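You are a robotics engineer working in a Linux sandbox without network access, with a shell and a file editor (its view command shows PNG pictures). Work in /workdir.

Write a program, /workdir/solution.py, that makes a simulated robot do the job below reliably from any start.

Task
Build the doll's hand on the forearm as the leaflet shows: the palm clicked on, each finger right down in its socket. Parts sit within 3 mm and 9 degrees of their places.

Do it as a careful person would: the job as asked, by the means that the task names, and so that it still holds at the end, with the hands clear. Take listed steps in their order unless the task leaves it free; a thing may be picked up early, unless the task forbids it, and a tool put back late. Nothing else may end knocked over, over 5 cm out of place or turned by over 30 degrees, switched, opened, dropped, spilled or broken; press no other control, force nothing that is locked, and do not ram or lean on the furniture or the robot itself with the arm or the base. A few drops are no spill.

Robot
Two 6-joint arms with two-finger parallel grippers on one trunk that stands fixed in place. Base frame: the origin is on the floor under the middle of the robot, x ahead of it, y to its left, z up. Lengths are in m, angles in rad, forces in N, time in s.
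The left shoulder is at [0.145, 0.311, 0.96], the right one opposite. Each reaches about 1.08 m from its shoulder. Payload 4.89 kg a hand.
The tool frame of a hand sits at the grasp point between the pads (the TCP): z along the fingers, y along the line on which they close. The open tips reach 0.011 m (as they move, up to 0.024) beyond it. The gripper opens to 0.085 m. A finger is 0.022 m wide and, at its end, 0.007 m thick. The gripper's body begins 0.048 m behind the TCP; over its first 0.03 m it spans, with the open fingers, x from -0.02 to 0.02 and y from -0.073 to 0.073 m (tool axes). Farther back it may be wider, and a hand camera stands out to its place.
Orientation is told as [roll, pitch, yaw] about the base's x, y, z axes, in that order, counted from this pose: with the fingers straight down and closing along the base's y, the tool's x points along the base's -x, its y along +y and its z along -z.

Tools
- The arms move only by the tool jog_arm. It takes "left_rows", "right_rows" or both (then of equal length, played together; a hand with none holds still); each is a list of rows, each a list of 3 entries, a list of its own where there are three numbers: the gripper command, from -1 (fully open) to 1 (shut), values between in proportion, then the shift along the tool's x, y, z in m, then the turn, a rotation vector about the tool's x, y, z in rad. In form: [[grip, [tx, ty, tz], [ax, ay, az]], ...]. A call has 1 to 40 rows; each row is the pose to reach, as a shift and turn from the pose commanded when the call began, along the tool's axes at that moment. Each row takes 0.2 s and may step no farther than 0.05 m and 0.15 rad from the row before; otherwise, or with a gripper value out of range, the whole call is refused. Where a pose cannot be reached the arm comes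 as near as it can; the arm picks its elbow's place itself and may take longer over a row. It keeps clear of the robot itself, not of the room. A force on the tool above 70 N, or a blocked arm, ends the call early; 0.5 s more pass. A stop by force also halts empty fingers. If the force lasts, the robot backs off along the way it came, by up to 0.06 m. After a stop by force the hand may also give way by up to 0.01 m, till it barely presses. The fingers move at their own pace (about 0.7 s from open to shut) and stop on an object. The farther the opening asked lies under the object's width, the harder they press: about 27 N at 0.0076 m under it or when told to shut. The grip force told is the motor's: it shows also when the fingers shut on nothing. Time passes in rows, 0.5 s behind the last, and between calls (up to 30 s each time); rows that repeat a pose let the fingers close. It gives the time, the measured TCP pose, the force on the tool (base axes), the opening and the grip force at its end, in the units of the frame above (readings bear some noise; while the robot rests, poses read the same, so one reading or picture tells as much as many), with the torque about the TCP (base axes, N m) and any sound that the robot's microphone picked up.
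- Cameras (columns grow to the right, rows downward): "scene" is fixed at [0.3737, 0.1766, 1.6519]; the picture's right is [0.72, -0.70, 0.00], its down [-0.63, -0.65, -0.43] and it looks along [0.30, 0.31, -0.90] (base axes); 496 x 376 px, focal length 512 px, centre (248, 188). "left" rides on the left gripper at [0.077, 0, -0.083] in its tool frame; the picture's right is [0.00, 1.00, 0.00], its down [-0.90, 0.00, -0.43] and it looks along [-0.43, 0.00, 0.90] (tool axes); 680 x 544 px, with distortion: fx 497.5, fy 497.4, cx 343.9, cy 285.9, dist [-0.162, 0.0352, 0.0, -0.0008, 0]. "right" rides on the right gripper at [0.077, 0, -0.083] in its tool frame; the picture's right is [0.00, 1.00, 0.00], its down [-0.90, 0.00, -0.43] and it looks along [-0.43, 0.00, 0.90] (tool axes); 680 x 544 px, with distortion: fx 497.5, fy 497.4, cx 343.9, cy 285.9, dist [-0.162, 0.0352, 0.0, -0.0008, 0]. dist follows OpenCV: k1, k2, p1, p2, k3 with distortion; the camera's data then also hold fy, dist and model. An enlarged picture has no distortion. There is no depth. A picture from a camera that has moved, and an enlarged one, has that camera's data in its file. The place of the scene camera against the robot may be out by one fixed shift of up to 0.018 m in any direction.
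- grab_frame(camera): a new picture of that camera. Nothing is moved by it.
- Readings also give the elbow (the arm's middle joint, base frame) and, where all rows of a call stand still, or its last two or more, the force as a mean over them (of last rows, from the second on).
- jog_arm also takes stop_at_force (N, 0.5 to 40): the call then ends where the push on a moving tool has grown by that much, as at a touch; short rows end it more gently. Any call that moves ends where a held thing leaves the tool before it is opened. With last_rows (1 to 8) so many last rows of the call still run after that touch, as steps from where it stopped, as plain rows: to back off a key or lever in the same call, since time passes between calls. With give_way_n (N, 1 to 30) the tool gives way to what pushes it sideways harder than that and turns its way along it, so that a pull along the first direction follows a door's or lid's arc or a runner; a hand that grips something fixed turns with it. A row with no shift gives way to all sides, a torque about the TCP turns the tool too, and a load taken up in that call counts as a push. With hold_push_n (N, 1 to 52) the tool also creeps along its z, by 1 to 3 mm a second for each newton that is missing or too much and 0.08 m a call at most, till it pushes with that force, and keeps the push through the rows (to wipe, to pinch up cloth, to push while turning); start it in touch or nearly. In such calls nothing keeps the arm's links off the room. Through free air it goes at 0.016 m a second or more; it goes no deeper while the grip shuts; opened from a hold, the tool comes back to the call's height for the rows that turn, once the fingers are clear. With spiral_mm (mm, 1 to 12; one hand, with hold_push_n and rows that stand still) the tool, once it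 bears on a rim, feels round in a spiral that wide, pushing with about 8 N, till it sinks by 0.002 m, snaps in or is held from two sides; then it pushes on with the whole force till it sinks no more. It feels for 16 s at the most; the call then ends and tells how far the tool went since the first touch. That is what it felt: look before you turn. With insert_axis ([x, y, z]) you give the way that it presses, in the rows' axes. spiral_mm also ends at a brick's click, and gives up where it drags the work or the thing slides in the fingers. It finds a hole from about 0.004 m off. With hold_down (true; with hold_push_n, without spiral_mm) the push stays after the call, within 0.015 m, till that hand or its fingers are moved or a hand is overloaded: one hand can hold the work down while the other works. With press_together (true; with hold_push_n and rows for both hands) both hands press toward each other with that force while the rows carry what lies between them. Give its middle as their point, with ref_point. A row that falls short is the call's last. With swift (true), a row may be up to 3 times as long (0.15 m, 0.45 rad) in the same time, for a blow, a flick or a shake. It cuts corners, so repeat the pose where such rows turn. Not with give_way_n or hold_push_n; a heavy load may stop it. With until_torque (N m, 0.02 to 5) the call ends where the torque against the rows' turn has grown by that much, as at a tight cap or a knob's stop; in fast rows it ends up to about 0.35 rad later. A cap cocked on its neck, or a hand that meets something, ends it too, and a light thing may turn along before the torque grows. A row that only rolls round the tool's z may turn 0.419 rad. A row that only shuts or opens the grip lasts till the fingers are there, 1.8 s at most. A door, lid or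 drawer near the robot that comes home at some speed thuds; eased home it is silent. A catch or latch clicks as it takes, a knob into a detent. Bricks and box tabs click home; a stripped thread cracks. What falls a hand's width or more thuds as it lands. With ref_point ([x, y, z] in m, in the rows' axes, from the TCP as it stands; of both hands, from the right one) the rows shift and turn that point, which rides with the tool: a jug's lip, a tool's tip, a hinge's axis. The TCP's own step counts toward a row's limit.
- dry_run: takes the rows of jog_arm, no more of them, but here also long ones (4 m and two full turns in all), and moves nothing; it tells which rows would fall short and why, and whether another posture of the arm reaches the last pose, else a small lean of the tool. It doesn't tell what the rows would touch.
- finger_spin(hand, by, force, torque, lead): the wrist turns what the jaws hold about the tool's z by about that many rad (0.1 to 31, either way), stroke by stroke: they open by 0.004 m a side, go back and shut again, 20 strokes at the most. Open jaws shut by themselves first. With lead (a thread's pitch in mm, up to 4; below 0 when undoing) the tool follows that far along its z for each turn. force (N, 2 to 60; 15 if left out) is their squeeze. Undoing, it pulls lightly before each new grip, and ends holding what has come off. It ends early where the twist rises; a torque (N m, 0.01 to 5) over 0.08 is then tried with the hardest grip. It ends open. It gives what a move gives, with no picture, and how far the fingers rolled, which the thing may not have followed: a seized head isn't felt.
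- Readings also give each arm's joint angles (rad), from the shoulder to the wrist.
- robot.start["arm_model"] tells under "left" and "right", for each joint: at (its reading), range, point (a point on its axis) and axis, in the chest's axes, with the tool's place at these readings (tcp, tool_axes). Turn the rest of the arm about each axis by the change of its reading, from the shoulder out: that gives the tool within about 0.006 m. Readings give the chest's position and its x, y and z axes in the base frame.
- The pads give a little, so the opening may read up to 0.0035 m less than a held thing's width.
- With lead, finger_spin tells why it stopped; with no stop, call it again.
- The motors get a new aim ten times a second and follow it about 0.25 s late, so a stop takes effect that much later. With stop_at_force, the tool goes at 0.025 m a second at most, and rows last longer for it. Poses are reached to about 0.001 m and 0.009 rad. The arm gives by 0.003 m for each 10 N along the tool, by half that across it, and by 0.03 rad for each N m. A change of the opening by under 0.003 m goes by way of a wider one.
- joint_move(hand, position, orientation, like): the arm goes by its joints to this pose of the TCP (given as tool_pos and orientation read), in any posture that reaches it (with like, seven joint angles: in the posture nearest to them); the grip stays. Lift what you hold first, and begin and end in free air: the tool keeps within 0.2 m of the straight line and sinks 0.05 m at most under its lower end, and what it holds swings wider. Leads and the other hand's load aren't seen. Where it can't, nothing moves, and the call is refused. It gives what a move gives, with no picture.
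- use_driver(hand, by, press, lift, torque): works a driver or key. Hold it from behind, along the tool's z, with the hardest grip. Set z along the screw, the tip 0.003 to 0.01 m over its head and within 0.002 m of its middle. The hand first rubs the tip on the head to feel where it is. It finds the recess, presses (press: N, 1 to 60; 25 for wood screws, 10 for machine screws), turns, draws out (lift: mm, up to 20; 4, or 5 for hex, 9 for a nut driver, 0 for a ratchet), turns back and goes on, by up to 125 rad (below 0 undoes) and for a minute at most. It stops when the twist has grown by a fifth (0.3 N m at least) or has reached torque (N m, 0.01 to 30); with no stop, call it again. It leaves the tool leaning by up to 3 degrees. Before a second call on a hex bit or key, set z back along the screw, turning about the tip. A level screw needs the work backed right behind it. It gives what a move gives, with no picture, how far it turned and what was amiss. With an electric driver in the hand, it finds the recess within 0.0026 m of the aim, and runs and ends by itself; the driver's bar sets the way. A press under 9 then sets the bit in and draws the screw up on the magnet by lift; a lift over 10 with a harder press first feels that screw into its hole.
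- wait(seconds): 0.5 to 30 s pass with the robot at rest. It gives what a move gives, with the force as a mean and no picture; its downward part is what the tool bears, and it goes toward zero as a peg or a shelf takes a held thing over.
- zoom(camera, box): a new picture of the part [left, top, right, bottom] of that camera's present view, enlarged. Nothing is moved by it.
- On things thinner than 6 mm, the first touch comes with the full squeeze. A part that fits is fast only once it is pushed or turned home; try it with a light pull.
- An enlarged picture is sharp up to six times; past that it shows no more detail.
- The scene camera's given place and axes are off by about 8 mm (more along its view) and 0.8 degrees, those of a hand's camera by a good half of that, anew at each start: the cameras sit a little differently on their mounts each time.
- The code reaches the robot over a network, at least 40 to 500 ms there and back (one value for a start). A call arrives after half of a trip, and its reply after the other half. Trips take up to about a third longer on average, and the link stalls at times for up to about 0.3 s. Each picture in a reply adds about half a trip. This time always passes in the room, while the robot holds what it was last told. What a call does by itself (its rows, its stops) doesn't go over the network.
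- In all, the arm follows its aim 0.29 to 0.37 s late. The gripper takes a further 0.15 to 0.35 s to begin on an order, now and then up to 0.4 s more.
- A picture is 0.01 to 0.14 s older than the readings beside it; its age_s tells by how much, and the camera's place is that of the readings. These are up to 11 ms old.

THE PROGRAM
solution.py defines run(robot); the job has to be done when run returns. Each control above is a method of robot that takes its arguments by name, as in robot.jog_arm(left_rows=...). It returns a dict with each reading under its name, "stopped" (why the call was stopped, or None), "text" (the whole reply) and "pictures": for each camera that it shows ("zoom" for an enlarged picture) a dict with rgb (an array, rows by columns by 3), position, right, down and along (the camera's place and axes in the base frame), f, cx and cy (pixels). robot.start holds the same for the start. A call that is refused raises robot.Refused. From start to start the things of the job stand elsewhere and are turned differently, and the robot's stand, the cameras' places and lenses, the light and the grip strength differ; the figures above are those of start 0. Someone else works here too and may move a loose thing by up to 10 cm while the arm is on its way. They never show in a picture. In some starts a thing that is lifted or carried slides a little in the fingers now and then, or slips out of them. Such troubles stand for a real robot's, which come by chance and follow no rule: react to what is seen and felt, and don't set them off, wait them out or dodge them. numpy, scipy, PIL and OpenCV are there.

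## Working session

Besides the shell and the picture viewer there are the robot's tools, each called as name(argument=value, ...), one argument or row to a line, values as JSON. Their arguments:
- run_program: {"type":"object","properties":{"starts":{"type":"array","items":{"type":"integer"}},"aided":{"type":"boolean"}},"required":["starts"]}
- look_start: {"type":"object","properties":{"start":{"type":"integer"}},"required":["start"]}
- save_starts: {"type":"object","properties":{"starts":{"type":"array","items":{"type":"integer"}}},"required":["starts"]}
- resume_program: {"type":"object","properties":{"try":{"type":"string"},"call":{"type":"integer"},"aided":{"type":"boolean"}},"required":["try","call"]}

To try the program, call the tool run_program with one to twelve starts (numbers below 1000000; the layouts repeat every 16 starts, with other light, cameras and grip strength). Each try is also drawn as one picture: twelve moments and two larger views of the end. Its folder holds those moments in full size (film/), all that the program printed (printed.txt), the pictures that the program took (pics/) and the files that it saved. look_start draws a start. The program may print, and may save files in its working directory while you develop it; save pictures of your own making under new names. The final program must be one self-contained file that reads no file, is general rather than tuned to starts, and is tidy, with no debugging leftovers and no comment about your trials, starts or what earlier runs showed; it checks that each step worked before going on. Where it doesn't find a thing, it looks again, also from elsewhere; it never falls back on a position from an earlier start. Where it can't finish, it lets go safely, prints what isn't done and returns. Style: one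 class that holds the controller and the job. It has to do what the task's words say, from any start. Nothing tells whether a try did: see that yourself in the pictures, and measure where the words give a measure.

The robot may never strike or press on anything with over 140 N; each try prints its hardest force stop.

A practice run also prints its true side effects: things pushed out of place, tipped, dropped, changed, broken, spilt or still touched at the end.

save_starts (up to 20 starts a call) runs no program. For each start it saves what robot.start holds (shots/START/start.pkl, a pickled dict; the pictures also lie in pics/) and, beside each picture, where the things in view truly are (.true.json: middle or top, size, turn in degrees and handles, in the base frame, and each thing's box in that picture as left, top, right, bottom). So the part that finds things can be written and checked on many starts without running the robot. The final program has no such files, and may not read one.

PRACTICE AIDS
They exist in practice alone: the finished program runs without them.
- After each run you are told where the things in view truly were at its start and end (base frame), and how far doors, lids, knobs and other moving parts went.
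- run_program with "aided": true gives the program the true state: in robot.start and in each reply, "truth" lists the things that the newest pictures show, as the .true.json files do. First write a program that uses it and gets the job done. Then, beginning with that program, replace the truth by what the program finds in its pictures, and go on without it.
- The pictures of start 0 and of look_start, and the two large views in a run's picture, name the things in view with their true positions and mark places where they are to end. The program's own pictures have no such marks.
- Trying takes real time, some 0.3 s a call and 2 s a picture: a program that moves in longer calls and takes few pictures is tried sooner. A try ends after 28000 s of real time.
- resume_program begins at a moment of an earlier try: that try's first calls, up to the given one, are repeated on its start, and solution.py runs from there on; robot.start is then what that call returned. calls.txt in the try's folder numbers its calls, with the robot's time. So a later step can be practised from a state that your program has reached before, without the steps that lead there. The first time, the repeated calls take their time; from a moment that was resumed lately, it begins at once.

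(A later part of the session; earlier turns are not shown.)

```bash
cd /workdir/dev; sed -n 760,1050p core.py
```

```text
    def find_stand(self):
        """Finds the stand by its teal sleeve: first where the scene camera shows that colour, then all around."""
        self.mount, self.stand.pose = np.eye(4), None
        scene = self.develop(self.robot.grab_frame(camera='scene')['pictures']['scene'])
        self.balance(scene)
        hints = self.spots(scene, self.stand, self.bench + self.stand.middle[2], 3)
        hints = [hint for hint in hints if 0.35 < norm((hint - self.shoulder)[:2]) < 0.95]
        for place in hints + self.places(self.shoulder + [0.6, -0.1, 0], 0.25, 0.4):
            pictures = self.look_twice(place, 0.42, 1.2)
            self.balance(pictures[0])
            self.stand.pose = self.detect(self.stand, pictures)
            if self.stand.pose is not None:
                self.bench = self.stand.pose[2, 3]
                return
        raise Setback('the stand is nowhere to be seen')

    def calibrate(self):
        """Looks at the stand from several sides and solves for its pose and the seat of the camera on the hand."""
        pictures, rows = [], []
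        top = apply(self.stand.pose, [0, 0, 0.085])
        for distance, lean, yaw in ((0.24, 0.1, 0), (0.2, 0.1, -1.2), (0.22, 0.75, -1.2), (0.2, 0.75, 1.2), (0.22, 0.1, 1.2)):
            self.fly(self.view(top, distance, lean, yaw))
            pictures.append(self.snap(top - [0, 0, 0.02], 2.4))
            for miss in [(0, 0, 0), (0.015, 0, 0), (-0.015, 0, 0), (0, 0.015, 0), (0, -0.015, 0)]:
                quality, pose = self.fit(pictures[-1:], self.stand.shape, shift(*miss) @ self.stand.pose, (15, 15, 15, 1, 1, 3),
                                         shift(*top), (16, 10, 7, 4, 2.5, 1.5, 0.8, 0.8))
                if quality > GOOD_FIT:
                    break
            else:
                raise Setback('the stand has moved')
            rows.append(self.edges(pictures[-1], self.stand.shape, pose, 0.8 * MM))

        def poses(x):
            return self.mount @ shift(*x[:3]) @ turn(*x[3:6]), shift(*x[6:9]) @ upright @ turn(0, 0, x[9])

        def misses(x):
            mount, stand = poses(x)
            return np.concatenate([np.sqrt(r[:, 6]) * (r[:, 3:6] * apply(inv(p.frame @ mount) @ stand, r[:, :3])).sum(1)
                                   for p, r in zip(pictures, rows)]) / MM

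        for _ in range(2):
            upright = shift(*self.stand.pose[:3, 3]) @ turn(0, 0, np.arctan2(self.stand.pose[1, 0], self.stand.pose[0, 0]))
            self.mount, self.stand.pose = poses(least_squares(misses, np.zeros(10), loss='soft_l1', f_scale=0.15, x_scale=MM).x)
            rows = [self.edges(picture, self.stand.shape, self.stand.pose, 0.8 * MM) for picture in pictures]
        if min(self.fit([p], self.stand.shape, self.stand.pose, [0.01] * 6, shift(*top), [0.8])[0] for p in pictures) < 0.35:
            raise Setback('the views of the stand do not agree')
        self.bench = self.stand.pose[2, 3]

    def front_yaw(self):
        """The turn from the arm's heading at which the camera faces the stand's front."""
        return wrap(np.arctan2(self.stand.pose[1, 1], self.stand.pose[0, 1]) - self.posture(self.stand.pose @ DOWN)[0][0])

    def find_front(self):
        """Turns the stand's frame so that the side with the brass plate is its -y."""
        if abs(self.front_yaw()) > np.pi / 2:
            self.stand.pose = self.stand.pose @ turn(0, 0, np.pi)
        for _ in range(2):
            self.fly(self.view(apply(self.stand.pose, [0, 0, 0.06]), 0.28, 0.85, np.clip(self.front_yaw(), -2.4, 2.4)))
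            picture = self.snap(apply(self.stand.pose, [0, 0, 0.045]), 2.5)
            if not self.track_stand([picture]):
                raise Setback('the stand has moved')
            face = MM * np.array([[(x, -35, z) for x in range(-40, 41)] for z in range(7, 17)])
            pixels = self.pixels(picture, apply(self.stand.pose, face)).astype(np.float32)
            light = cv2.remap(picture.light, pixels, None, cv2.INTER_LINEAR)
            if light[:, 23:58].std() > 0.05 + 2 * min(light[:, :15].std(), light[:, -15:].std()):
                return
            self.stand.pose = self.stand.pose @ turn(0, 0, np.pi)
        raise Setback('the FRONT plate is not to be seen')

    def follow_stand(self):
        """Finds the stand, which may have been moved, by the outline of its base or of the base's top face."""
        before = self.stand.pose
        for place in self.places(before[:3, 3], 0.12, 0.13):
            self.fly(self.view(place + [0.04, 0, 0.05], 0.36))
            picture = self.snap(place + [0, 0, 0.05], 1.4)
            patch = SimpleNamespace(colour='plain', radii=(0, 52, 60))
            spots = [spot for height in (0.02, 0.05) for spot in self.spots(picture, patch, self.bench + height)]
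            ways = [way for way in np.subtract([before[:3, 3], *spots], before[:3, 3]) * [1, 1, 0] if norm(way) < 0.16]
            guesses = [shift(*way) @ before @ turn(0, 0, angle * DEG) for way in ways for angle in range(-60, 61, 15)]
            poses = []
            for base in (piece('plain', block(*BASE, bottom, 25)) for bottom in (0, 24)):
                fits = [self.fit([picture], [base], guess, on_level(15), guess, np.geomspace(25, 1, 8)) for guess in guesses]
                poses += [pose for _, pose in sorted(fits, key=first) if self.shows(picture, apply(pose, base.points)).mean() > 0.7][-3:]
            if self.track_stand([picture], 4, poses):
                return
        raise Setback('the stand is nowhere to be seen')

    def take_stock(self, pictures, without=None):
        """Brings the places of the loose things up to date, the plainest first so that none is taken for another."""
        known = [without] if without and without.pose is not None else []
        pictures = [self.on_bench(picture) for picture in self.behind_parts(pictures)]
        for item in (*self.fingers, self.board, self.rack, self.cuff, self.palm, self.tang, self.ring):
            slab = item.colour == 'board'
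            if not item.done and item is not without:
                bodies = [apply(other.pose, p.points) for other in known + slab * [self.stand] for p in other.shape
                          if slab or p.colour != 'board']
                views = [self.hide(picture, bodies) for picture in pictures]
                if item.pose is not None and np.mean([self.shows(p, apply(item.pose, item.skin)) for p in views]) > 0.6:
                    slack = (5, 5, 0.1, 0.1, 0.1, 3) if slab else (5, 5, len(views) ** 2, 2, 2, 5)
                    quality, pose = self.refit(item, views, slack)
                    item.pose = pose if quality > 0.8 * GOOD_FIT and self.worth_a_look(item, apply(pose, item.middle)) else None
                if item.pose is None:
                    item.pose = self.detect(item, views)
                if item.pose is not None:
                    known.append(item)
            if item in self.fingers and item.pose is not None and item.pose[2, 2] > 0.99 and item.pose[2, 3] < self.bench + 0.02:
                self.rack.last_seen = item.pose[:3, 3]

    def inspect(self, part, point):
        """Takes a close look at a place from two sides and tells whether the part is there."""
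        pictures = self.look_twice(point, 0.28, 2.5, part)
        part.pose = self.detect(part, [self.on_bench(picture) for picture in pictures], near=point)
        self.take_stock(pictures, without=part)
        if part.pose is None:
            part.false_leads.append(point)
            return False
        if part is not self.palm:
            part.pose = self.settled(part, part.pose)
        part.last_seen = apply(part.pose, part.middle)
        return True

    def locate(self, part):
        """Finds a part: where it was last seen, else on sweeps of the bench from several sides."""
        if part.pose is not None and self.inspect(part, apply(part.pose, part.middle)):
            return
        likely = part.last_seen
        if likely is None:
            likely = apply(self.stand.pose, [-0.12 if part.kind == 'finger' else 0.14, 0.04, 0])
        for lean, yaw, least in ((0.35, 0, 0.4), (0, 0, 0.3), (0.35, -1.3, 0.2), (0.35, 1.3, 0.2)):
            for place in self.places(likely, 0.17, 0.4):
                self.fly(self.view(place, 0.38, lean, yaw))
                self.overview = picture = self.snap(place, 1.4)
                self.take_stock([picture])
                for _ in range(4):
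                    if part.pose is None:
                        part.pose = self.detect(part, self.behind_parts([self.on_bench(picture)]), least=least)
                    if part.pose is None:
                        break
                    if self.inspect(part, apply(part.pose, part.middle)):
                        return
            part.false_leads = []
        raise GiveUp(f'the {part.name} is nowhere to be seen')

    # Planning

    def crowding(self, tool, grip, obstacles, way):
        """The cost of little room around the gripper, on its way to a tool pose and when it leaves along a way."""
        room = grip.leeway + 4 * (apply(tool, grip.corners)[:, 2].min() - self.bench)
        back, out = tool @ shift(0, 0, -grip.run_in), shift(*way / 2) @ tool
        for pose in (tool, (tool + back) / 2, shift(*way) @ tool, *(shift(0, 0, up) @ low for up in (0, 0.035, 0.07, 0.1, 0.13) for low in (out, back))):
            if room < MM:
                return np.inf
            x, y, z = pose[:3, :3].T @ obstacles.T - (pose[:3, 3] @ pose[:3, :3])[:, None]
            near = (z < 0.03) & (np.abs(y) < 0.085) & (np.abs(x) < np.where(z > -0.07, 0.03, 0.115))
            points = np.array([x[near], np.abs(y[near]), z[near]])
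            low, high = grip.boxes[:, 0, :, None] - points, points - grip.boxes[:, 1, :, None]
            high[:, 2] = 4 * high[:, 2] + grip.leeway
            room = np.maximum(low, high).max(1).min(initial=room)
        return 8 * ramp(room, 6 * MM, 0) ** 2 if room >= MM else np.inf

    def cheapest(self, poses, extra, grip, obstacles, limit):
        """Of several poses of a part, the one that is easiest to reach with a grip: (cost, pose), or (limit, None)."""
        tools = [pose @ grip.pose for pose in poses]
        costs = [self.effort(tool) for tool in tools]
        best = limit, None
        for i in np.argsort(costs):
            if costs[i] < best[0]:
                back = tools[i] @ shift(0, 0, -grip.run_in)
                cost = costs[i] + extra(tools[i]) + 0.1 * (self.effort(back) + self.effort(self.overhead(back, self.bench + 0.26)))
                if cost < best[0]:
                    cost += self.crowding(tools[i], grip, obstacles, self.way_out(poses[i], grip))
                    best = min(best, (cost, poses[i]), key=first)
        return best

    def way_out(self, pose, grip):
        """Twice the shift that frees a held part: along its axis, straight up, or back along a long run-in."""
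        if grip.run_in > 0.05 and pose[2, 3] < self.bench + 0.06:
            return -2 * grip.run_in * (pose @ grip.pose)[:3, 2]
        return 0.04 * (pose[:3, 2] if pose[2, 2] > 0.3 else np.array([0, 0, 1]))

    def plan(self, part):
        """The cheapest grasp that takes a part and seats it, or else lays it down in a way that was not yet tried."""
        obstacles = np.vstack(self.clouds(part))
        starts = [part.pose @ spin for spin in part.turns]
        if part.kind == 'hoop' and part.pose[2, 2] < 0.5:
            starts += [start @ shift(*2 * part.middle) @ DOWN for start in starts]
        seats = [self.seat(part) @ spin for spin in part.turns]

        def tried(tool):
            return sum(6 * ramp(norm(tool - failed), 0.8, 0) for failed in self.failed_grasps)

        def askew(tool):
            return 0 if part is self.cuff else 1.5 * (1 - tool[:2, 0] @ self.stand.pose[:2, 0])

        berths = self.berths(part, obstacles)
        options = [(None, seats)] + [(lie, self.resting_places(part, part.lies[lie], berths))
                                     for lie in range(len(part.lies)) if lie not in part.lain]
        for manner in MANNERS:
            usable = [SimpleNamespace(**vars(grip) | manner) for grip in sorted(part.grips, key=lambda grip: grip.cost)]
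            for lie, goals in options:
                least, best, tested, usable = np.inf, None, usable, []
                for grip in takewhile(lambda grip: grip.cost < least, tested):
                    take, start = self.cheapest(starts, tried, grip, obstacles, least - grip.cost)
                    if start is not None:
                        usable.append(grip)
                        put, goal = self.cheapest(goals, askew, grip, obstacles, least - grip.cost - take)
                        if goal is not None:
                            least = grip.cost + take + put
                            best = SimpleNamespace(grip=grip, start=start, goal=goal, lie=lie,
                                                   awkward=take > 2.5 or manner is not MANNERS[0])
                if best:
                    return best
        part.lain = []
        return None

    def is_bare(self, place):
        """Whether the latest overview shows nothing but bright, wooden bench around a place."""
        picture, disc = self.overview, place + lathe((40, 0), (27, 0), (14, 0))
        if not self.shows(picture, disc).all():
            return False
        wood = self.colour_map(picture, 'plain') < 0.6
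        bright = picture.light > np.percentile(picture.light[::8, ::8][wood[::8, ::8]], 80) - 0.5
        return (wood & bright)[tuple(self.pixels(picture, disc).astype(int).T[::-1])].all()

    def berths(self, part, obstacles):
        """Frames on free spots of the bench, board and rack, with x toward the side from which the gripper can lean in."""
        spots = [apply(self.stand.pose @ spin, [radius, 0, 0]) for spin in spins(24) for radius in (0.1, 0.13, 0.16)]
        spots = [spot for spot in spots if self.is_bare(spot)] + [np.r_[apply(part.pose, part.middle)[:2], self.bench]]
        for slab, places in ((self.board, (-45, -15, 15, 45)), (self.rack, (-30, 0, 30))):
            if slab.pose is not None:
                spots += [apply(slab.pose, slab.middle + [0, y * MM, 0]) for y in places]
        leaning = grips(15, 40, (1,), leans=[45], off_centre=False)[0]
        ranked = [self.cheapest([shift(*spot) @ spin for spin in spins(24)], lambda tool: 0, leaning, obstacles, np.inf) for spot in spots
                  if norm((obstacles[obstacles[:, 2] > spot[2] + 3 * MM] - spot)[:, :2], axis=1).min() > 0.035]
        return [frame for _, frame in sorted(ranked, key=first)[:8] if frame is not None]

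    @staticmethod
    def resting_places(part, lies, berths):
        """Poses on the berths for a part that must be set down and taken anew, its top toward their open side."""
        places = []
        for rest in (spin @ lie for lie in lies for spin in spins(12)):
            if rest[0, 2] >= 0.99 * norm(rest[:2, 2]):
                body = apply(rest, part.skin)
                places += [berth @ shift(*-body[:, :2].mean(0), -body[:, 2].min()) @ rest for berth in berths]
        return places

    # Handling a part

    def offset(self, part, pose):
        """Height over its seat, distance from the seat's axis and angle of a part at a pose."""
        error = inv(self.seat(part)) @ pose
        slant = norm(rotvec(error)) if part is self.palm else np.arccos(min(abs(error[2, 2]), 1))
        point = part.middle if part.kind == 'hoop' else np.array([0, 0, PEG * MM / 2])
        miss = apply(error, point) - point
        return miss[2], norm(miss[:2]), slant

    def sits(self, part):
        height, aside, slant = self.offset(part, part.pose)
        return (part.pressed or part.kind == 'hoop') and height < 2.8 * MM and aside < 2.5 * MM and slant < 11 * DEG

    def started(self, part):
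        """Whether a part is so far in or on its seat that a push will bring it home."""
        if part.pose is None:
            return False
        height, aside, slant = self.offset(part, part.pose)
        return -4 * MM < height < part.entry - 2 * MM and aside < 3 * MM and slant < 11 * DEG

    def grasp(self, part, grip, start):
        """Checks the part's place from close by, goes down on it gently and shuts the gripper."""
        self.failed_grasps.append(start @ grip.pose)
        self.set_opening(grip.opening, 1)
        self.fly(start @ grip.pose @ shift(0, 0, -grip.run_in))
        middle = apply(part.pose, part.middle)
        quality, pose = self.refit(part, [self.on_bench(self.snap(middle, 3))], (1.5, 1.5, 0.2, 0.2, 0.2, 2))
        if quality > 0.3 and norm(apply(pose, part.middle) - middle) < 4 * MM:
            start, part.pose = pose @ inv(part.pose) @ start, pose
        elif self.clear_sight(self.tool, middle, part) > 0.5:
            raise Setback(f'the {part.name} is not where it was')
        tool = start @ grip.pose
        self.creep(tool @ shift(0, 0, -0.03))
        self.creep(tool)
        self.set_opening(0, 4)
        if not -4 < self.opening - grip.width < max(2.5, 0.07 * grip.width):
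            self.let_go(grip)
            raise Setback(f'the gripper missed the {part.name}')
        miss = (inv(self.tool) @ tool)[:3, 3] * [1, 0, 1]
        part.pressed = False
        self.held = SimpleNamespace(part=part, grip=grip, pose=shift(*miss) @ inv(grip.pose), taken=start)

    def let_go(self, grip):
        if self.held:
```

```bash
cd /workdir/dev; sed -n 1050,1340p core.py; cat tail.py; cat show.sh
```

```text
        if self.held:
            self.held.part.pose, self.held.part.last_seen = self.tool @ self.held.pose, self.tool[:3, 3]
            self.held = None
        self.set_opening(grip.opening)
        path = [self.aim @ shift(0, 0, -share * grip.run_in) for share in (0.3, 0.6, 0.9, 1.15, 1.3)]
        self.jog(path + path[-1:])
        self.grip = -1.0

    def lift(self):
        """Draws the held part clear of what it rests on; farther if that is the half-built hand."""
        share = 1.1 if self.held.taken[2, 3] > self.bench + 0.06 else 0.5
        self.move(shift(*share * self.way_out(self.held.taken, self.held.grip)) @ self.aim, 0.004)

    def track_held(self, picture):
        """Refits the held part, which may have slid between the pads."""
        part, pose = self.held.part, self.tool @ self.held.pose
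        axes = self.tool @ shift(0, 0, 0.017)
        quality, pose = max((self.fit([picture], part.shape, pose, (0.05, 0.3, 4, 0.5, 2, 0.5) if part is self.palm else (0.05, 0.3, 4, 0.2, 0.2, 0.2), axes, (3, 2, 1.2, 0.8, 0.8),
                                      axes @ shift(0, 0, slid * MM) @ inv(axes) @ pose) for slid in (0, 4, 8)),
                            key=first)
        if quality > 0.3:
            self.held.pose = inv(self.tool) @ pose

    def holding_at(self, goal, height):
        """The tool pose that has the held part at a height over a goal."""
        return goal @ shift(0, 0, height) @ inv(self.held.pose)

    def look_over_stand(self, goal):
        """From above, checks where the stand is and how the part lies in the hand."""
        for _ in range(3):
            (heading, _, _, roll), _ = self.posture(self.stand.pose @ self.holding_at(goal, 0))
            top = apply(self.stand.pose, [0, 0, 0.1])
            self.fly(self.view(top + apply(turn(0, 0, heading + roll), [0.05, 0, 0]), 0.2, 0.42, roll))
            picture = self.snap((top + apply(self.tool @ self.held.pose, self.held.part.middle)) / 2, 1.7)
            self.track_held(picture)
            if self.track_stand([picture]):
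                return
            self.follow_stand()
        raise Setback('the stand is not to be seen past the held part')

    def push_home(self, goal):
        """Presses the held part toward its seat, and feels for the way in if it meets a rim. Tells whether it went in."""
        part, feel, self.sounds = self.held.part, {'give_way_n': 1}, ''
        for _ in range(2):
            self.jog([self.aim] * (40 if part.kind == 'hoop' else 28), hold_push_n=part.push,
                     insert_axis=(-self.held.pose[:3, 2]).tolist(), **feel)
            height = (inv(self.stand.pose @ goal) @ self.tool @ self.held.pose)[2, 3]
            inside = height < part.entry - 4 * MM
            part.pressed = height < (8 if part.kind == 'hoop' else 2) * MM
            if 'snap' in self.sounds if part is self.palm else part.pressed:
                part.pressed = True
                return True
            feel = {} if inside and part.kind != 'hoop' else {'spiral_mm': 2.5}
        return inside

    def insert(self, goal):
        """Brings the held part over its seat, looks at both once more and puts it in."""
        part = self.held.part
        self.look_over_stand(goal)
        self.fly(self.holding_at(self.stand.pose @ goal, part.entry + 0.045))
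        for attempt in range(3):
            self.creep(self.holding_at(self.stand.pose @ goal, part.entry + 7 * MM))
            picture = self.snap(apply(self.tool @ self.held.pose, part.middle / 2), 2.2)
            self.track_held(picture)
            in_view = self.shows(picture, apply(self.stand.pose @ goal, [(0, y, 0) for y in (-0.012, 0.012)])).any()
            if not self.track_stand([picture], 2) and (in_view or attempt):
                self.look_over_stand(goal)
                self.fly(self.holding_at(self.stand.pose @ goal, part.entry + 0.045))
            self.creep(self.holding_at(self.stand.pose @ goal, part.entry + 3 * MM))
            if self.push_home(goal):
                return
        self.move(self.holding_at(self.stand.pose @ goal, part.entry + 0.03), 0.015)
        raise Setback(f'the {part.name} does not go in')

    def set_down(self, goal):
        """Lowers the held part onto a resting place and lets go."""
        def over(share):
            return shift(*share * self.way_out(goal, self.held.grip)) @ goal @ inv(self.held.pose)

        self.fly(over(0.75))
        self.track_held(self.snap(apply(self.tool @ self.held.pose, self.held.part.middle), 2.2))
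        self.lower(over(-0.05))
        self.let_go(self.held.grip)

    def lower(self, target):
        self.move(target, 0.003, stop_at_force=4)

    def put_back(self):
        """Sets the held part down where it was taken, or else on whatever is below the hand."""
        grip = self.held.grip
        if not self.attempt(self.set_down, self.held.taken) and self.held:
            self.attempt(self.lower, shift(0, 0, self.bench - self.aim[2, 3]) @ self.aim)
            self.let_go(grip)

    @staticmethod
    def gap(item, points):
        """How far the nearest of some points is from the footprint of the stand or the rack."""
        outside = np.abs(apply(inv(item.pose), points)[:, :2]) - item.skin.max(0)[:2]
        return norm(np.maximum(outside, 0), axis=1).min()

    def slide(self, item, part):
        """Slides the stand or the rack away from a part, but not far from its own place. Tells whether that could be done."""
        known = [other for other in (self.stand, self.board, self.tang, self.rack, *self.parts) if other.pose is not None and not other.done]
        riders = [other for other in known if self.gap(item, [apply(other.pose, other.middle)]) == 0]
        fixed = np.vstack([apply(other.pose, other.skin) for other in known if other not in riders])
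        body = apply(part.pose, part.skin)

        def room(way):
            return 2 * self.gap(item, body - way) + self.gap(item, [body.mean(0) - way])

        ways = [0.037 * spin[:3, 0] - item.slid for spin in spins(24)]
        ways = [way for way in ways if self.gap(item, fixed - way) > min(MM, self.gap(item, fixed)) and room(way) > room(0) + 0.025]
        if not ways or part in riders:
            return False
        way = max(ways, key=room)
        obstacles = np.vstack([apply(item.pose, item.skin * [0.87, 0.87, 1]), *self.clouds(item), fixed - way / 2, fixed - way])
        tools = [(item.pose @ grip.pose, grip) for grip in item.grips]
        cost, tool, grip = min(((grip.cost + self.effort(tool) + self.effort(shift(*way) @ tool)
                                 + self.crowding(tool, grip, obstacles, -0.08 * tool[:3, 2]), tool, grip)
                                for tool, grip in tools), key=first)
        if cost == np.inf:
            return False
        self.set_opening(grip.opening, 1)
        self.fly(tool @ shift(0, 0, -grip.run_in))
        self.creep(tool @ shift(0, 0, -0.015))
        self.creep(tool)
        self.set_opening(0, 4)
        if abs(self.opening - grip.width) < 4:
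            self.move(shift(*way + [0, 0, MM]) @ tool, 0.004, rest=2, stop_at_force=25)
            way = (self.tool - tool)[:3, 3] * [1, 1, 0]
            item.slid = item.slid + way
            for rider in riders:
                rider.pose = shift(*way) @ rider.pose
        self.let_go(grip)
        self.follow_stand()
        return True

    def make_room(self, part):
        """Moves what is closest to a part that is hard to take where it lies. Tells whether anything was moved."""
        body = apply(part.pose, part.skin)
        near = [(self.gap(item, body) / wanted, item) for item, wanted in ((self.stand, 0.05), (self.rack, 0.025)) if item.pose is not None]
        return any(self.slide(item, part) for share, item in sorted(near, key=first) if share < 1)

    def flat_side(self):
        """The turn from the arm's heading at which the camera faces the nearer flat side of the hand."""
        yaw = self.front_yaw()
        return yaw if abs(yaw) < 1.8 else wrap(yaw + np.pi)

    def check(self, latest):
        """Looks at the hand from its flat side and marks which parts sit where they belong."""
        for _ in range(3):
            centre = apply(self.stand.pose, [0.008, 0, 0.125 if self.palm.done else 0.09])
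            self.fly(self.view(centre, 0.26, 0.85, self.flat_side()))
            picture = self.snap(centre, 2.2)
            if self.track_stand([self.hide(picture, [apply(self.seat(latest), latest.skin)])]):
                break
            self.follow_stand()
        else:
            raise Setback('the stand is hard to make out')
        for part in self.parts:
            if part is latest or part.done and part not in (self.cuff, self.palm):
                seat = self.seat(part)
                pictures = self.behind_parts([picture], part, self.palm, self.cuff)
                problem = pictures, [p for p in part.shape if p.kind != 'hole'], seat, (0.7, 0.7, 5, 4, 4, 2), seat @ shift(0, 0, 6 * MM)
                quality, pose = max((self.fit(*problem, np.geomspace(4, part.coarseness, 5), seat @ shift(0, 0, height * MM))
                                     for height in (0, 6, 12)), key=first)
                part.pose = pose if quality > 0.33 else None
                part.done = part.pose is not None and self.sits(part)

    def place(self, part):
        """Takes a part that was found and seats it, or else makes it easier to take."""
        plan = self.plan(part)
        if (plan is None or plan.awkward) and self.make_room(part):
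            return
        if plan is None:
            raise Setback(f'there is no room to take the {part.name}')
        self.grasp(part, plan.grip, plan.start)
        if plan.lie is not None:
            self.lift()
            self.set_down(plan.goal)
            part.lain.append(plan.lie)
            return
        if self.started(part):
            self.push_home(inv(self.stand.pose) @ shift(*(self.seat(part) - plan.start)[:3, 3]) @ plan.start)
        else:
            self.lift()
            self.insert(inv(self.stand.pose) @ plan.goal)
        self.let_go(plan.grip)
        self.check(part)

    def ring_slant(self):
        """The angle of the ring on its finger, from how it leans to the side in two close pictures."""
        seat, planes = self.seat(self.ring), []
        middle = seat @ shift(*self.ring.middle)
        band = [piece('gold', lathe((6.65, 0.5), (6.65, 7.5))), piece('gold', lathe((5.3, 7.7)), kind='hole')]
        for yaw in (-0.6, 0.6):
            self.fly(self.view(middle[:3, 3], 0.2, 1, self.flat_side() + yaw))
            picture = self.snap(middle[:3, 3], 5)
            quality, pose = self.fit([picture], band, seat, (3, 3, 3, 20, 20, 0.1), middle, (3, 2, 1.2, 0.8, 0.8))
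            if quality < 0.3:
                raise Setback('the ring is hard to make out')
            planes.append(np.cross((self.camera(picture) - pose)[:3, 3], pose[:3, 2]))
        axis = np.cross(*planes)
        return np.arccos(abs(axis @ seat[:3, 2]) / norm(axis))

    def level_ring(self):
        """The ring rests on a narrow rim and may tip as it is let go: sets it anew till it lies level."""
        for limit in np.linspace(5.5, 8, 10):
            self.ring.done = False
            if self.ring_slant() < limit * DEG:
                self.ring.done = True
                return
            self.ring.pose, self.failed_grasps = self.seat(self.ring), []
            self.place(self.ring)
            if not all(part.done for part in self.parts):
                break
        self.ring.done = False

    def build(self, part):
        """One try at a part, from wherever it is."""
        if part.pressed or self.started(part) or part.pose is None and part.last_seen is not None:
            self.check(part)
        if not (part.done or part.colour == 'plain' and self.started(part)):
            self.locate(part)
            part.done = self.sits(part)
        if not part.done:
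            self.place(part)
        if part is self.ring and part.done:
            self.level_ring()

    def recover(self):
        """After a setback: puts back what is held and makes sure of the stand, with or without the palm on it."""
        if self.held:
            self.put_back()
        if not self.attempt(self.follow_stand):
            for part in self.parts[1:]:
                part.done = False
            self.follow_stand()

    def get_bearings(self):
        self.find_stand()
        self.calibrate()
        self.find_front()

    def attempt(self, step, *arguments):
        try:
            step(*arguments)
            return True
        except (Setback, self.robot.Refused) as trouble:
            print(f'Setback: {trouble}')
            return False

    def build_hand(self):
        self.park_right_arm()
        if not any(self.attempt(self.get_bearings) for _ in range(4)):
            raise GiveUp('the stand could not be made out')
        tries = {part.name: 0 for part in self.parts}
        while part := next((part for part in self.parts if not part.done), None):
            tries[part.name] += 1
            if self.knocks > 1:
                raise GiveUp('the arm keeps running into something')
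            if tries[part.name] > 11:
                raise GiveUp(f'the {part.name} could not be put in place')
            if tries[part.name] % 4 == 0 and part.pose is not None:
                part.false_leads, part.pose = [apply(part.pose, part.middle)], None
            if not self.attempt(self.build, part):
                self.attempt(self.recover)
            elif part.done:
                self.failed_grasps = []

    def run(self):
        try:
            self.build_hand()
            print('The hand is built.')
        except GiveUp as trouble:
            print(f'Stopped: {trouble}. Not done:', ', '.join(part.name for part in self.parts if not part.done))
        if self.held:
            self.attempt(self.put_back)
        self.attempt(self.move, shift(0, 0, 0.03) @ self.aloft(self.aim))


def run(robot):
    HandBuilder(robot).run()


# ---------------------------------------------------------------- development only
import base64, sys, time, pickle, traceback, builtins
np.set_printoptions(suppress=True, precision=1, linewidth=200)
OUT = None
HOOKS = {}
MAXCALLS = 520
RESUME = None
MAIN = lambda B: B.run()


def dbg(*a):
    print(*a, file=OUT, flush=True)


class Spy:
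    def __init__(s, robot):
        s.robot, s.start, s.Refused, s.n, s.T, s.t, s.log, s.B = robot, robot.start, robot.Refused, 0, {}, 0, [], None
        s.note(robot.start)
        s.states = {}

    def note(s, r):
        s.t = r.get('t', s.t)
        for t in r.get('truth') or []:
            s.T[t['name']] = dict(t, at=s.t)

    def __getattr__(s, name):
        def call(**kw):
            if s.n >= MAXCALLS:
                raise RuntimeError('call budget')
            s.states[s.n] = s.B.state()
            try:
                r = getattr(s.robot, name)(**kw)
            except s.Refused as e:
                dbg('      REFUSED', name, e)
                raise
            s.n += 1
            s.note(r)
            B = s.B
            chain = '/'.join(f.name for f in traceback.extract_stack()[:-1] if hasattr(HandBuilder, f.name) and f.name not in ('run', 'build_hand', 'attempt', 'snap', 'jog'))
            if r.get('pictures') and name in ('zoom', 'grab_frame'):
                p = dict(next(iter(r['pictures'].values())))
                p['jpg'] = cv2.imencode('.jpg', p.pop('rgb')[..., ::-1], [cv2.IMWRITE_JPEG_QUALITY, 93, cv2.IMWRITE_JPEG_SAMPLING_FACTOR, cv2.IMWRITE_JPEG_SAMPLING_FACTOR_444])[1]
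                s.log.append(dict(n=s.n, tag=chain, pic=p, tool=B.tool.copy(), op=B.opening / 1e3, T={k: dict(v) for k, v in s.T.items()}, t=s.t, before=B.state(), part=B.now))
                dbg(f'    #{s.n} t={s.t:.0f} PIC[{len(s.log) - 1}] {chain}')
            elif name == 'jog_arm' and 'left_rows' in kw:
                row = kw['left_rows'][-1]
                goal = B.aim @ shift(*row[1]) @ turn(*row[2])
                tool = shift(*r['left_tool_pos'])
                tool[:3, :3] = Rotation.from_euler('xyz', r['left_orientation']).as_matrix() @ DOWN[:3, :3]
                e = inv(goal) @ tool
                opt = {k: v for k, v in kw.items() if k not in ('left_rows', 'insert_axis')}
                dbg(f'    #{s.n} t={s.t:.0f} {chain.split("/", 1)[-1]} x{len(kw["left_rows"])} at', tool[:3, 3] * 1e3, 'rpy', np.degrees(r['left_orientation']).round(), 'err', e[:3, 3] * 1e3, (rotvec(e) * 1e3).round(),
                    'F', r['left_force'], 'op', r['left_opening'], opt or '', r['stopped'] or '', r.get('heard') or '')
                if 'hold_push_n' in kw or norm(e[:3, 3]) > 0.01 and not opt:
                    dbg('       TEXT', r['text'].split('left_tool_pos')[0][:400].replace('\n', ' | '), r['left_joint angles'])
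            else:
                dbg(f'    #{s.n} t={s.t:.0f} {name}', r.get('stopped') or '')
            return r
        return call


class Dev(HandBuilder):
    now = ''

    def items(s):
        return (s.stand, s.board, s.tang, s.rack, *s.parts)

    def state(s):
        return dict(mount=s.mount.copy(), tint=s.tint, bench=s.bench, items={i.name: (None if i.pose is None else i.pose.copy(), i.done) for i in s.items()}, pressed=[i.name for i in s.items() if i.pressed],
                    held=s.held and (s.held.part.name, s.held.pose.copy(), s.held.grip, s.held.taken), grip=s.grip, aim=s.aim.copy(), last_seen={i.name: i.last_seen for i in s.items()})

    def restore(s, S, reply):
        s.read(reply)
        s.mount, s.tint, s.bench, s.aim, s.grip = S['mount'], S['tint'], S['bench'], s.tool, S.get('grip', 1)
        for i in s.items():
            i.pose, i.done = S['items'].get(i.name, (None, False))
            i.last_seen = S.get('last_seen', {}).get(i.name)
            i.pressed = i.done or i.name in S.get("pressed", ())
        if S['held']:
            part = next(p for p in s.parts if p.name == S['held'][0])
            s.held = SimpleNamespace(part=part, pose=S['held'][1], grip=S['held'][2] if len(S['held']) > 2 else part.grips[0], taken=S['held'][3] if len(S['held']) > 2 else part.pose)
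        s.park_right_arm = s.get_bearings = lambda: None
        s.is_bare = lambda place: s.overview is not None and HandBuilder.is_bare(s, place)

    def truth(s, item):
        key = {'red finger': 'thumb', 'board': 'parts board', 'rack': 'finger rack'}.get(item.name, item.name.split()[0])
        return next((t for k, t in s.robot.T.items() if key in k), None)

    def err(s, item, pose):
        t = s.truth(item)
        if pose is None:
            return 'None'
        c = apply(pose, [0.0037 * (item.name == 'palm'), 0, (t['size'][2] / 2 if t else 0)])
        mine = 'tilt %.0f yaw %.0f' % (np.arccos(np.clip(pose[2, 2], -1, 1)) / DEG, np.arctan2(pose[1, 0], pose[0, 0]) / DEG)
        return f"{(c - t['centre']) * 1e3} {mine} (true {t['tilt']} {t['yaw']:.0f} age {s.robot.t - t['at']:.0f})" if t else f'{c * 1e3} {mine}'

    def build(s, part):
        s.now = part.name
        dbg('=====', part.name)
        super().build(part)

    def attempt(s, step, *a):
        try:
            step(*a)
            return True
        except (Setback, s.robot.Refused) as e:
            dbg('  SETBACK', e)
            print(f'#{s.robot.n} setback: {e}')
            return False

    def fit(s, *a, **k):
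        s.q, pose = super().fit(*a, **k)
        s.qs = getattr(s, 'qs', [])[-8:] + [round(s.q, 2)]
        return s.q, pose


def after(name, say):
    def method(s, *a, **k):
        t0 = time.process_time()
        r = getattr(HandBuilder, name)(s, *a, **k)
        try:
            dbg(f'  {name} [{time.process_time() - t0:.1f}s]', say(s, r, *a, **k))
        except Exception as e:
            dbg('  ', name, 'say failed', repr(e))
        if s.robot.log:
            s.robot.log[-1]['after'] = s.state()
        if name in HOOKS:
            HOOKS[name](s, r, *a)
        return r
    if hasattr(HandBuilder, name):
        setattr(Dev, name, method)


after('find_stand', lambda s, r: (s.err(s.stand, s.stand.pose), s.tint))
after('calibrate', lambda s, r: f'{s.err(s.stand, s.stand.pose)} mount {s.mount[:3, 3] * 1e3} {rotvec(s.mount) * 1e3} q {s.qs[-5:]}')
after('find_front', lambda s, r: s.err(s.stand, s.stand.pose))
after('follow_stand', lambda s, r: s.err(s.stand, s.stand.pose))
after('track_stand', lambda s, r, *a: f'{r} q {s.q:.2f} {s.err(s.stand, s.stand.pose)}')
after('track_held', lambda s, r, *a: f'q {s.qs[-3:]} in hand {s.held.pose[:3, 3] * 1e3} moved {(s.held.pose @ s.held.grip.pose)[:3, 3] * 1e3} {rotvec(s.held.pose @ s.held.grip.pose) / DEG} vs truth {s.err(s.held.part, s.tool @ s.held.pose)}')
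after('take_stock', lambda s, r, *a, **k: '\n' + '\n'.join(f'        {i.name}: {s.err(i, i.pose)}' for i in s.items()[1:] if not i.done and i.pose is not None))
after('inspect', lambda s, r, part, *a: f'{part.name} {s.err(part, part.pose)}')
after('plan', lambda s, r, part: r and f'lie {r.lie} awk {r.awkward} leeway {r.grip.leeway} run {r.grip.run_in} cost {r.grip.cost:.1f} opening {r.grip.opening} in part {r.grip.pose[:3, 3] * 1e3} z {r.grip.pose[:3, 2].round(2).tolist()} take {s.posture(r.start @ r.grip.pose)[0] / DEG} put {s.posture(r.goal @ r.grip.pose)[0] / DEG}')
after('ring_slant', lambda s, r: f'{r / DEG:.1f} true {s.truth(s.ring) and s.truth(s.ring)["tilt"]} q {s.qs[-2:]}')
after('make_room', lambda s, r, *a: f'slid {s.stand.slid * 1e3} {s.rack.slid * 1e3}')
after('grasp', lambda s, r, part, *a: f'op {s.opening:.1f} {s.err(part, s.tool @ s.held.pose)}')
after('push_home', lambda s, r, goal: f'{r} at {(inv(s.stand.pose @ goal) @ s.tool @ s.held.pose)[:3, 3] * 1e3} {s.sounds}')
after('check', lambda s, r, *a: '\n' + '\n'.join(f'        {p.name}: done {p.done} offset {np.array(s.offset(p, p.pose)) / [MM, MM, DEG]} {s.err(p, p.pose)}' for p in s.parts if p.pose is not None and (p.done or p is a[0])) + f' q {s.qs}')


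def run(robot):
    global OUT
    OUT = open('dbg.txt', 'w')
    spy = Spy(robot)
    if RESUME:
        spy.start, S, spy.n = pickle.loads(base64.b64decode(RESUME))
        spy.start['pictures']['left']['rgb'] = np.zeros((544, 680, 3), np.uint8)
    B = spy.B = Dev(spy)
    try:
        if RESUME:
            B.restore(S, robot.start if 'left_tool_pos' in robot.start else robot.wait(seconds=0.5))
        MAIN(B)
    except Exception:
        dbg(traceback.format_exc())
        print(traceback.format_exc()[-200:])
    print(f'calls {spy.n} pictures {len(spy.log)} t {spy.t:.0f} cpu {time.process_time():.0f}')
    pickle.dump(spy.log, open('log.pkl', 'wb'))
    start = {k: v for k, v in spy.start.items() if k not in ('pictures', 'truth')}
    start['pictures'] = {'left': {k: v for k, v in spy.start['pictures']['left'].items() if k != 'rgb'}}
    pickle.dump((start, spy.states), open('states.pkl', 'wb'))
#!/bin/bash
# show.sh run [from] [to]: condensed log
f=$(ls -d /workdir/runs/$1*/dbg.txt | head -1)
awk -v a=${2:-0} -v b=${3:-99999} '{ if (match($0,/^    #[0-9]+/)) n=substr($0,6,RLENGTH-5)+0; if (n>=a && n<=b) print }' $f | grep -vE '^    #.*(fly/move|settle|set_opening x1 )' | grep -E -v "${X:-^XXX}" | cut -c1-${W:-215} | sed 's/build\/build\///; s/build\///'
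```

```bash
cd /workdir/dev; W=250 X='fly/|creep/' ./show.sh 031_start61 0 70 | head -120
```

```text
    #1 t=4 jog_arm 
    #2 t=4 PIC[0] get_bearings/find_stand
    #4 t=8 PIC[1] get_bearings/find_stand/look_twice
    #6 t=10 PIC[2] get_bearings/find_stand/look_twice
  find_stand [0.4s] ('[ 1.8 -2.7  5.2] tilt 0 yaw 74 (true 0 -106 age 0)', (np.float64(0.044999999999999984), np.float64(-0.065)))
    #8 t=13 PIC[3] get_bearings/calibrate
    #10 t=18 PIC[4] get_bearings/calibrate
    #12 t=22 PIC[5] get_bearings/calibrate
    #14 t=31 PIC[6] get_bearings/calibrate
    #16 t=36 PIC[7] get_bearings/calibrate
  calibrate [0.6s] [-0.4  0.2  1.1] tilt 0 yaw 74 (true 0 -106 age 0) mount [ 4.1 -1.8  5.3] [ 2.3 -1.6  1.8] q [0.83, 0.87, 0.72, 0.88, 0.89]
    #18 t=42 PIC[8] get_bearings/find_front
  track_stand [0.1s] True q 0.69 [-0.5  0.3  1. ] tilt 0 yaw -106 (true 0 -106 age 0)
  find_front [0.1s] [-0.5  0.3  1. ] tilt 0 yaw -106 (true 0 -106 age 0)
===== cuff
    #20 t=46 PIC[9] locate
  take_stock [11.7s] 
        rack: [ -52.7 -241.6    0.6] tilt 0 yaw 77 (true 0 -118 age 0)
        cuff: [ 0.9 -0.2 -0.6] tilt 0 yaw -6 (true 0 80 age 0)
        palm: [-2.5  0.3  3.4] tilt 1 yaw -87 (true 0 -86 age 0)
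        yellow finger: [ -53.4 -252.8   -5.1] tilt 7 yaw -106 (true 0 -118 age 0)
        ring: [-0.4  0.8  5.2] tilt 0 yaw 16 (true 0 -23 age 0)
    #22 t=60 PIC[10] locate/inspect/look_twice
    #24 t=63 PIC[11] locate/inspect/look_twice
  take_stock [0.4s] 
        rack: [ -52.  -242.4    0.6] tilt 0 yaw 77 (true 0 -118 age 0)
        cuff: [ 0.5 -0.2 -1.1] tilt 0 yaw 4 (true 0 80 age 0)
        palm: [-2.5  0.3  3.4] tilt 1 yaw -87 (true 0 -86 age 0)
        yellow finger: [ -53.4 -252.8   -5.1] tilt 7 yaw -106 (true 0 -118 age 0)
        ring: [ 0.5 -0.1 -1.6] tilt 3 yaw 15 (true 0 -23 age 0)
  inspect [2.5s] cuff [ 0.5 -0.2  0.6] tilt 0 yaw 171 (true 0 80 age 0)
  plan [5.7s] None
  make_room [0.0s] slid 0.0 0.0
  SETBACK there is no room to take the cuff
    #26 t=74 PIC[12] recover/follow_stand
  track_stand [0.2s] True q 0.66 [-0.4  0.2  1. ] tilt 0 yaw -106 (true 0 -106 age 0)
  follow_stand [1.1s] [-0.4  0.2  1. ] tilt 0 yaw -106 (true 0 -106 age 0)
===== cuff
    #28 t=77 PIC[13] locate/inspect/look_twice
    #30 t=79 PIC[14] locate/inspect/look_twice
  take_stock [0.4s] 
        rack: [ -52.7 -242.1    0.6] tilt 0 yaw 77 (true 0 -118 age 0)
        cuff: [ 0.9 -0.3 -1. ] tilt 0 yaw 7 (true 0 80 age 0)
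        palm: [-2.5  0.3  3.4] tilt 1 yaw -87 (true 0 -86 age 0)
        yellow finger: [ -53.4 -252.8   -5.1] tilt 7 yaw -106 (true 0 -118 age 0)
        ring: [ 1.3 -0.4 -2. ] tilt 5 yaw 16 (true 0 -23 age 0)
  inspect [1.7s] cuff [ 0.9 -0.3  0.6] tilt 0 yaw 177 (true 0 80 age 0)
  plan [5.5s] None
  make_room [0.0s] slid 0.0 0.0
  SETBACK there is no room to take the cuff
    #32 t=89 PIC[15] recover/follow_stand
  track_stand [0.2s] True q 0.66 [-0.3  0.1  1.1] tilt 0 yaw -106 (true 0 -106 age 0)
  follow_stand [1.0s] [-0.3  0.1  1.1] tilt 0 yaw -106 (true 0 -106 age 0)
===== cuff
    #34 t=93 PIC[16] locate/inspect/look_twice
    #36 t=95 PIC[17] locate/inspect/look_twice
  take_stock [0.4s] 
        rack: [ -52.2 -242.4    0.6] tilt 0 yaw 78 (true 0 -118 age 0)
        cuff: [ 0.4 -0.2 -1.2] tilt 0 yaw 4 (true 0 80 age 0)
        palm: [-2.5  0.3  3.4] tilt 1 yaw -87 (true 0 -86 age 0)
        yellow finger: [ -53.4 -252.8   -5.1] tilt 7 yaw -106 (true 0 -118 age 0)
        ring: [ 0.6 -0.2 -1.9] tilt 4 yaw 15 (true 0 -23 age 0)
  inspect [2.4s] cuff [ 0.4 -0.2  0.6] tilt 0 yaw 92 (true 0 80 age 0)
  plan [5.4s] None
  make_room [0.0s] slid 0.0 0.0
  SETBACK there is no room to take the cuff
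    #38 t=106 PIC[18] recover/follow_stand
  track_stand [0.2s] True q 0.66 [-0.4  0.2  1.1] tilt 0 yaw -106 (true 0 -106 age 0)
  follow_stand [1.0s] [-0.4  0.2  1.1] tilt 0 yaw -106 (true 0 -106 age 0)
===== cuff
    #40 t=111 PIC[19] check
  track_stand [0.1s] True q 0.82 [-0.4  0.2  1.1] tilt 0 yaw -106 (true 0 -106 age 0)
  check [0.1s] 
 q [0.66, 0.66, 0.66, 0.66, 0.82, 0.82, 0.1, 0.17, 0.17]
    #42 t=115 PIC[20] locate
  take_stock [1.5s] 
        rack: [ -52.5 -240.8    0.6] tilt 0 yaw 77 (true 0 -118 age 0)
        palm: [-3.5  0.9  3.9] tilt 1 yaw -87 (true 0 -86 age 0)
        yellow finger: [ -52.9 -251.2   -4. ] tilt 20 yaw -156 (true 0 -118 age 0)
        ring: [ 1.1 -0.2 -2.2] tilt 6 yaw 16 (true 0 -23 age 0)
    #44 t=119 PIC[21] locate
  take_stock [1.7s] 
        rack: [ -52.7 -242.1    0.6] tilt 0 yaw 77 (true 0 -118 age 0)
        palm: [-3.7  0.3  4.5] tilt 1 yaw -87 (true 0 -86 age 0)
        yellow finger: [ -53.5 -256.3   -4.7] tilt 16 yaw -179 (true 0 -118 age 0)
        ring: [ 1.3 -0.1 -2.6] tilt 7 yaw 16 (true 0 -23 age 0)
    #46 t=124 PIC[22] locate
  take_stock [5.4s] 
        board: [ 0.7 -0.3  0.4] tilt 0 yaw 77 (true 0 -103 age 0)
        tang: [706.3 236.  734.6] tilt 0 yaw 74
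        rack: [ -52.7 -242.1    0.6] tilt 0 yaw 77 (true 0 -118 age 0)
        palm: [-3.7  0.3  4.5] tilt 1 yaw -87 (true 0 -86 age 0)
        pink finger: [ 0.7  0.4 -1.6] tilt 0 yaw -9 (true 0 -118 age 0)
        red finger: [ 1.3  0.5 -1.8] tilt 0 yaw -12 (true 0 -118 age 0)
        green finger: [ 1.8 -0.1 -1.8] tilt 0 yaw -1 (true 0 -118 age 0)
        yellow finger: [ 1.8  0.4 -1.5] tilt 1 yaw 13 (true 0 -118 age 0)
        purple finger: [ 0.4  0.7 -1.5] tilt 0 yaw 6 (true 0 -118 age 0)
        ring: [ 1.5 -0.7 -3. ] tilt 7 yaw 16 (true 0 -23 age 0)
    #48 t=134 PIC[23] locate
  take_stock [0.8s] 
        board: [ 0.7 -0.3  0.4] tilt 0 yaw 77 (true 0 -103 age 0)
        tang: [706.3 236.  734.6] tilt 0 yaw 74
        rack: [ -52.7 -242.1    0.6] tilt 0 yaw 77 (true 0 -118 age 9)
        palm: [-3.7  0.3  4.5] tilt 1 yaw -87 (true 0 -86 age 0)
        pink finger: [ 0.7  0.4 -1.6] tilt 0 yaw -9 (true 0 -118 age 0)
        red finger: [ 1.3  0.5 -1.8] tilt 0 yaw -12 (true 0 -118 age 0)
        green finger: [ 1.8 -0.1 -1.8] tilt 0 yaw -1 (true 0 -118 age 0)
        yellow finger: [ 1.8  0.4 -1.5] tilt 1 yaw 13 (true 0 -118 age 0)
        purple finger: [ 0.4  0.7 -1.5] tilt 0 yaw 6 (true 0 -118 age 0)
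        ring: [ 2.3 -0.6 -3.2] tilt 7 yaw 16 (true 0 -23 age 0)
    #50 t=139 PIC[24] locate
  take_stock [1.0s] 
        board: [ 0.7 -0.3  0.4] tilt 0 yaw 77 (true 0 -103 age 0)
        tang: [705.9 237.  734.5] tilt 1 yaw 76
        rack: [ -52.7 -242.1    0.6] tilt 0 yaw 77 (true 0 -118 age 0)
        palm: [-1.  -0.6  4.8] tilt 0 yaw -86 (true 0 -86 age 0)
        pink finger: [ 0.7  0.4 -1.6] tilt 0 yaw -9 (true 0 -118 age 0)
        red finger: [ 1.3  0.5 -1.8] tilt 0 yaw -12 (true 0 -118 age 0)
        green finger: [ 1.8 -0.1 -1.8] tilt 0 yaw -1 (true 0 -118 age 0)
        yellow finger: [ 1.8  0.4 -1.5] tilt 1 yaw 13 (true 0 -118 age 0)
```

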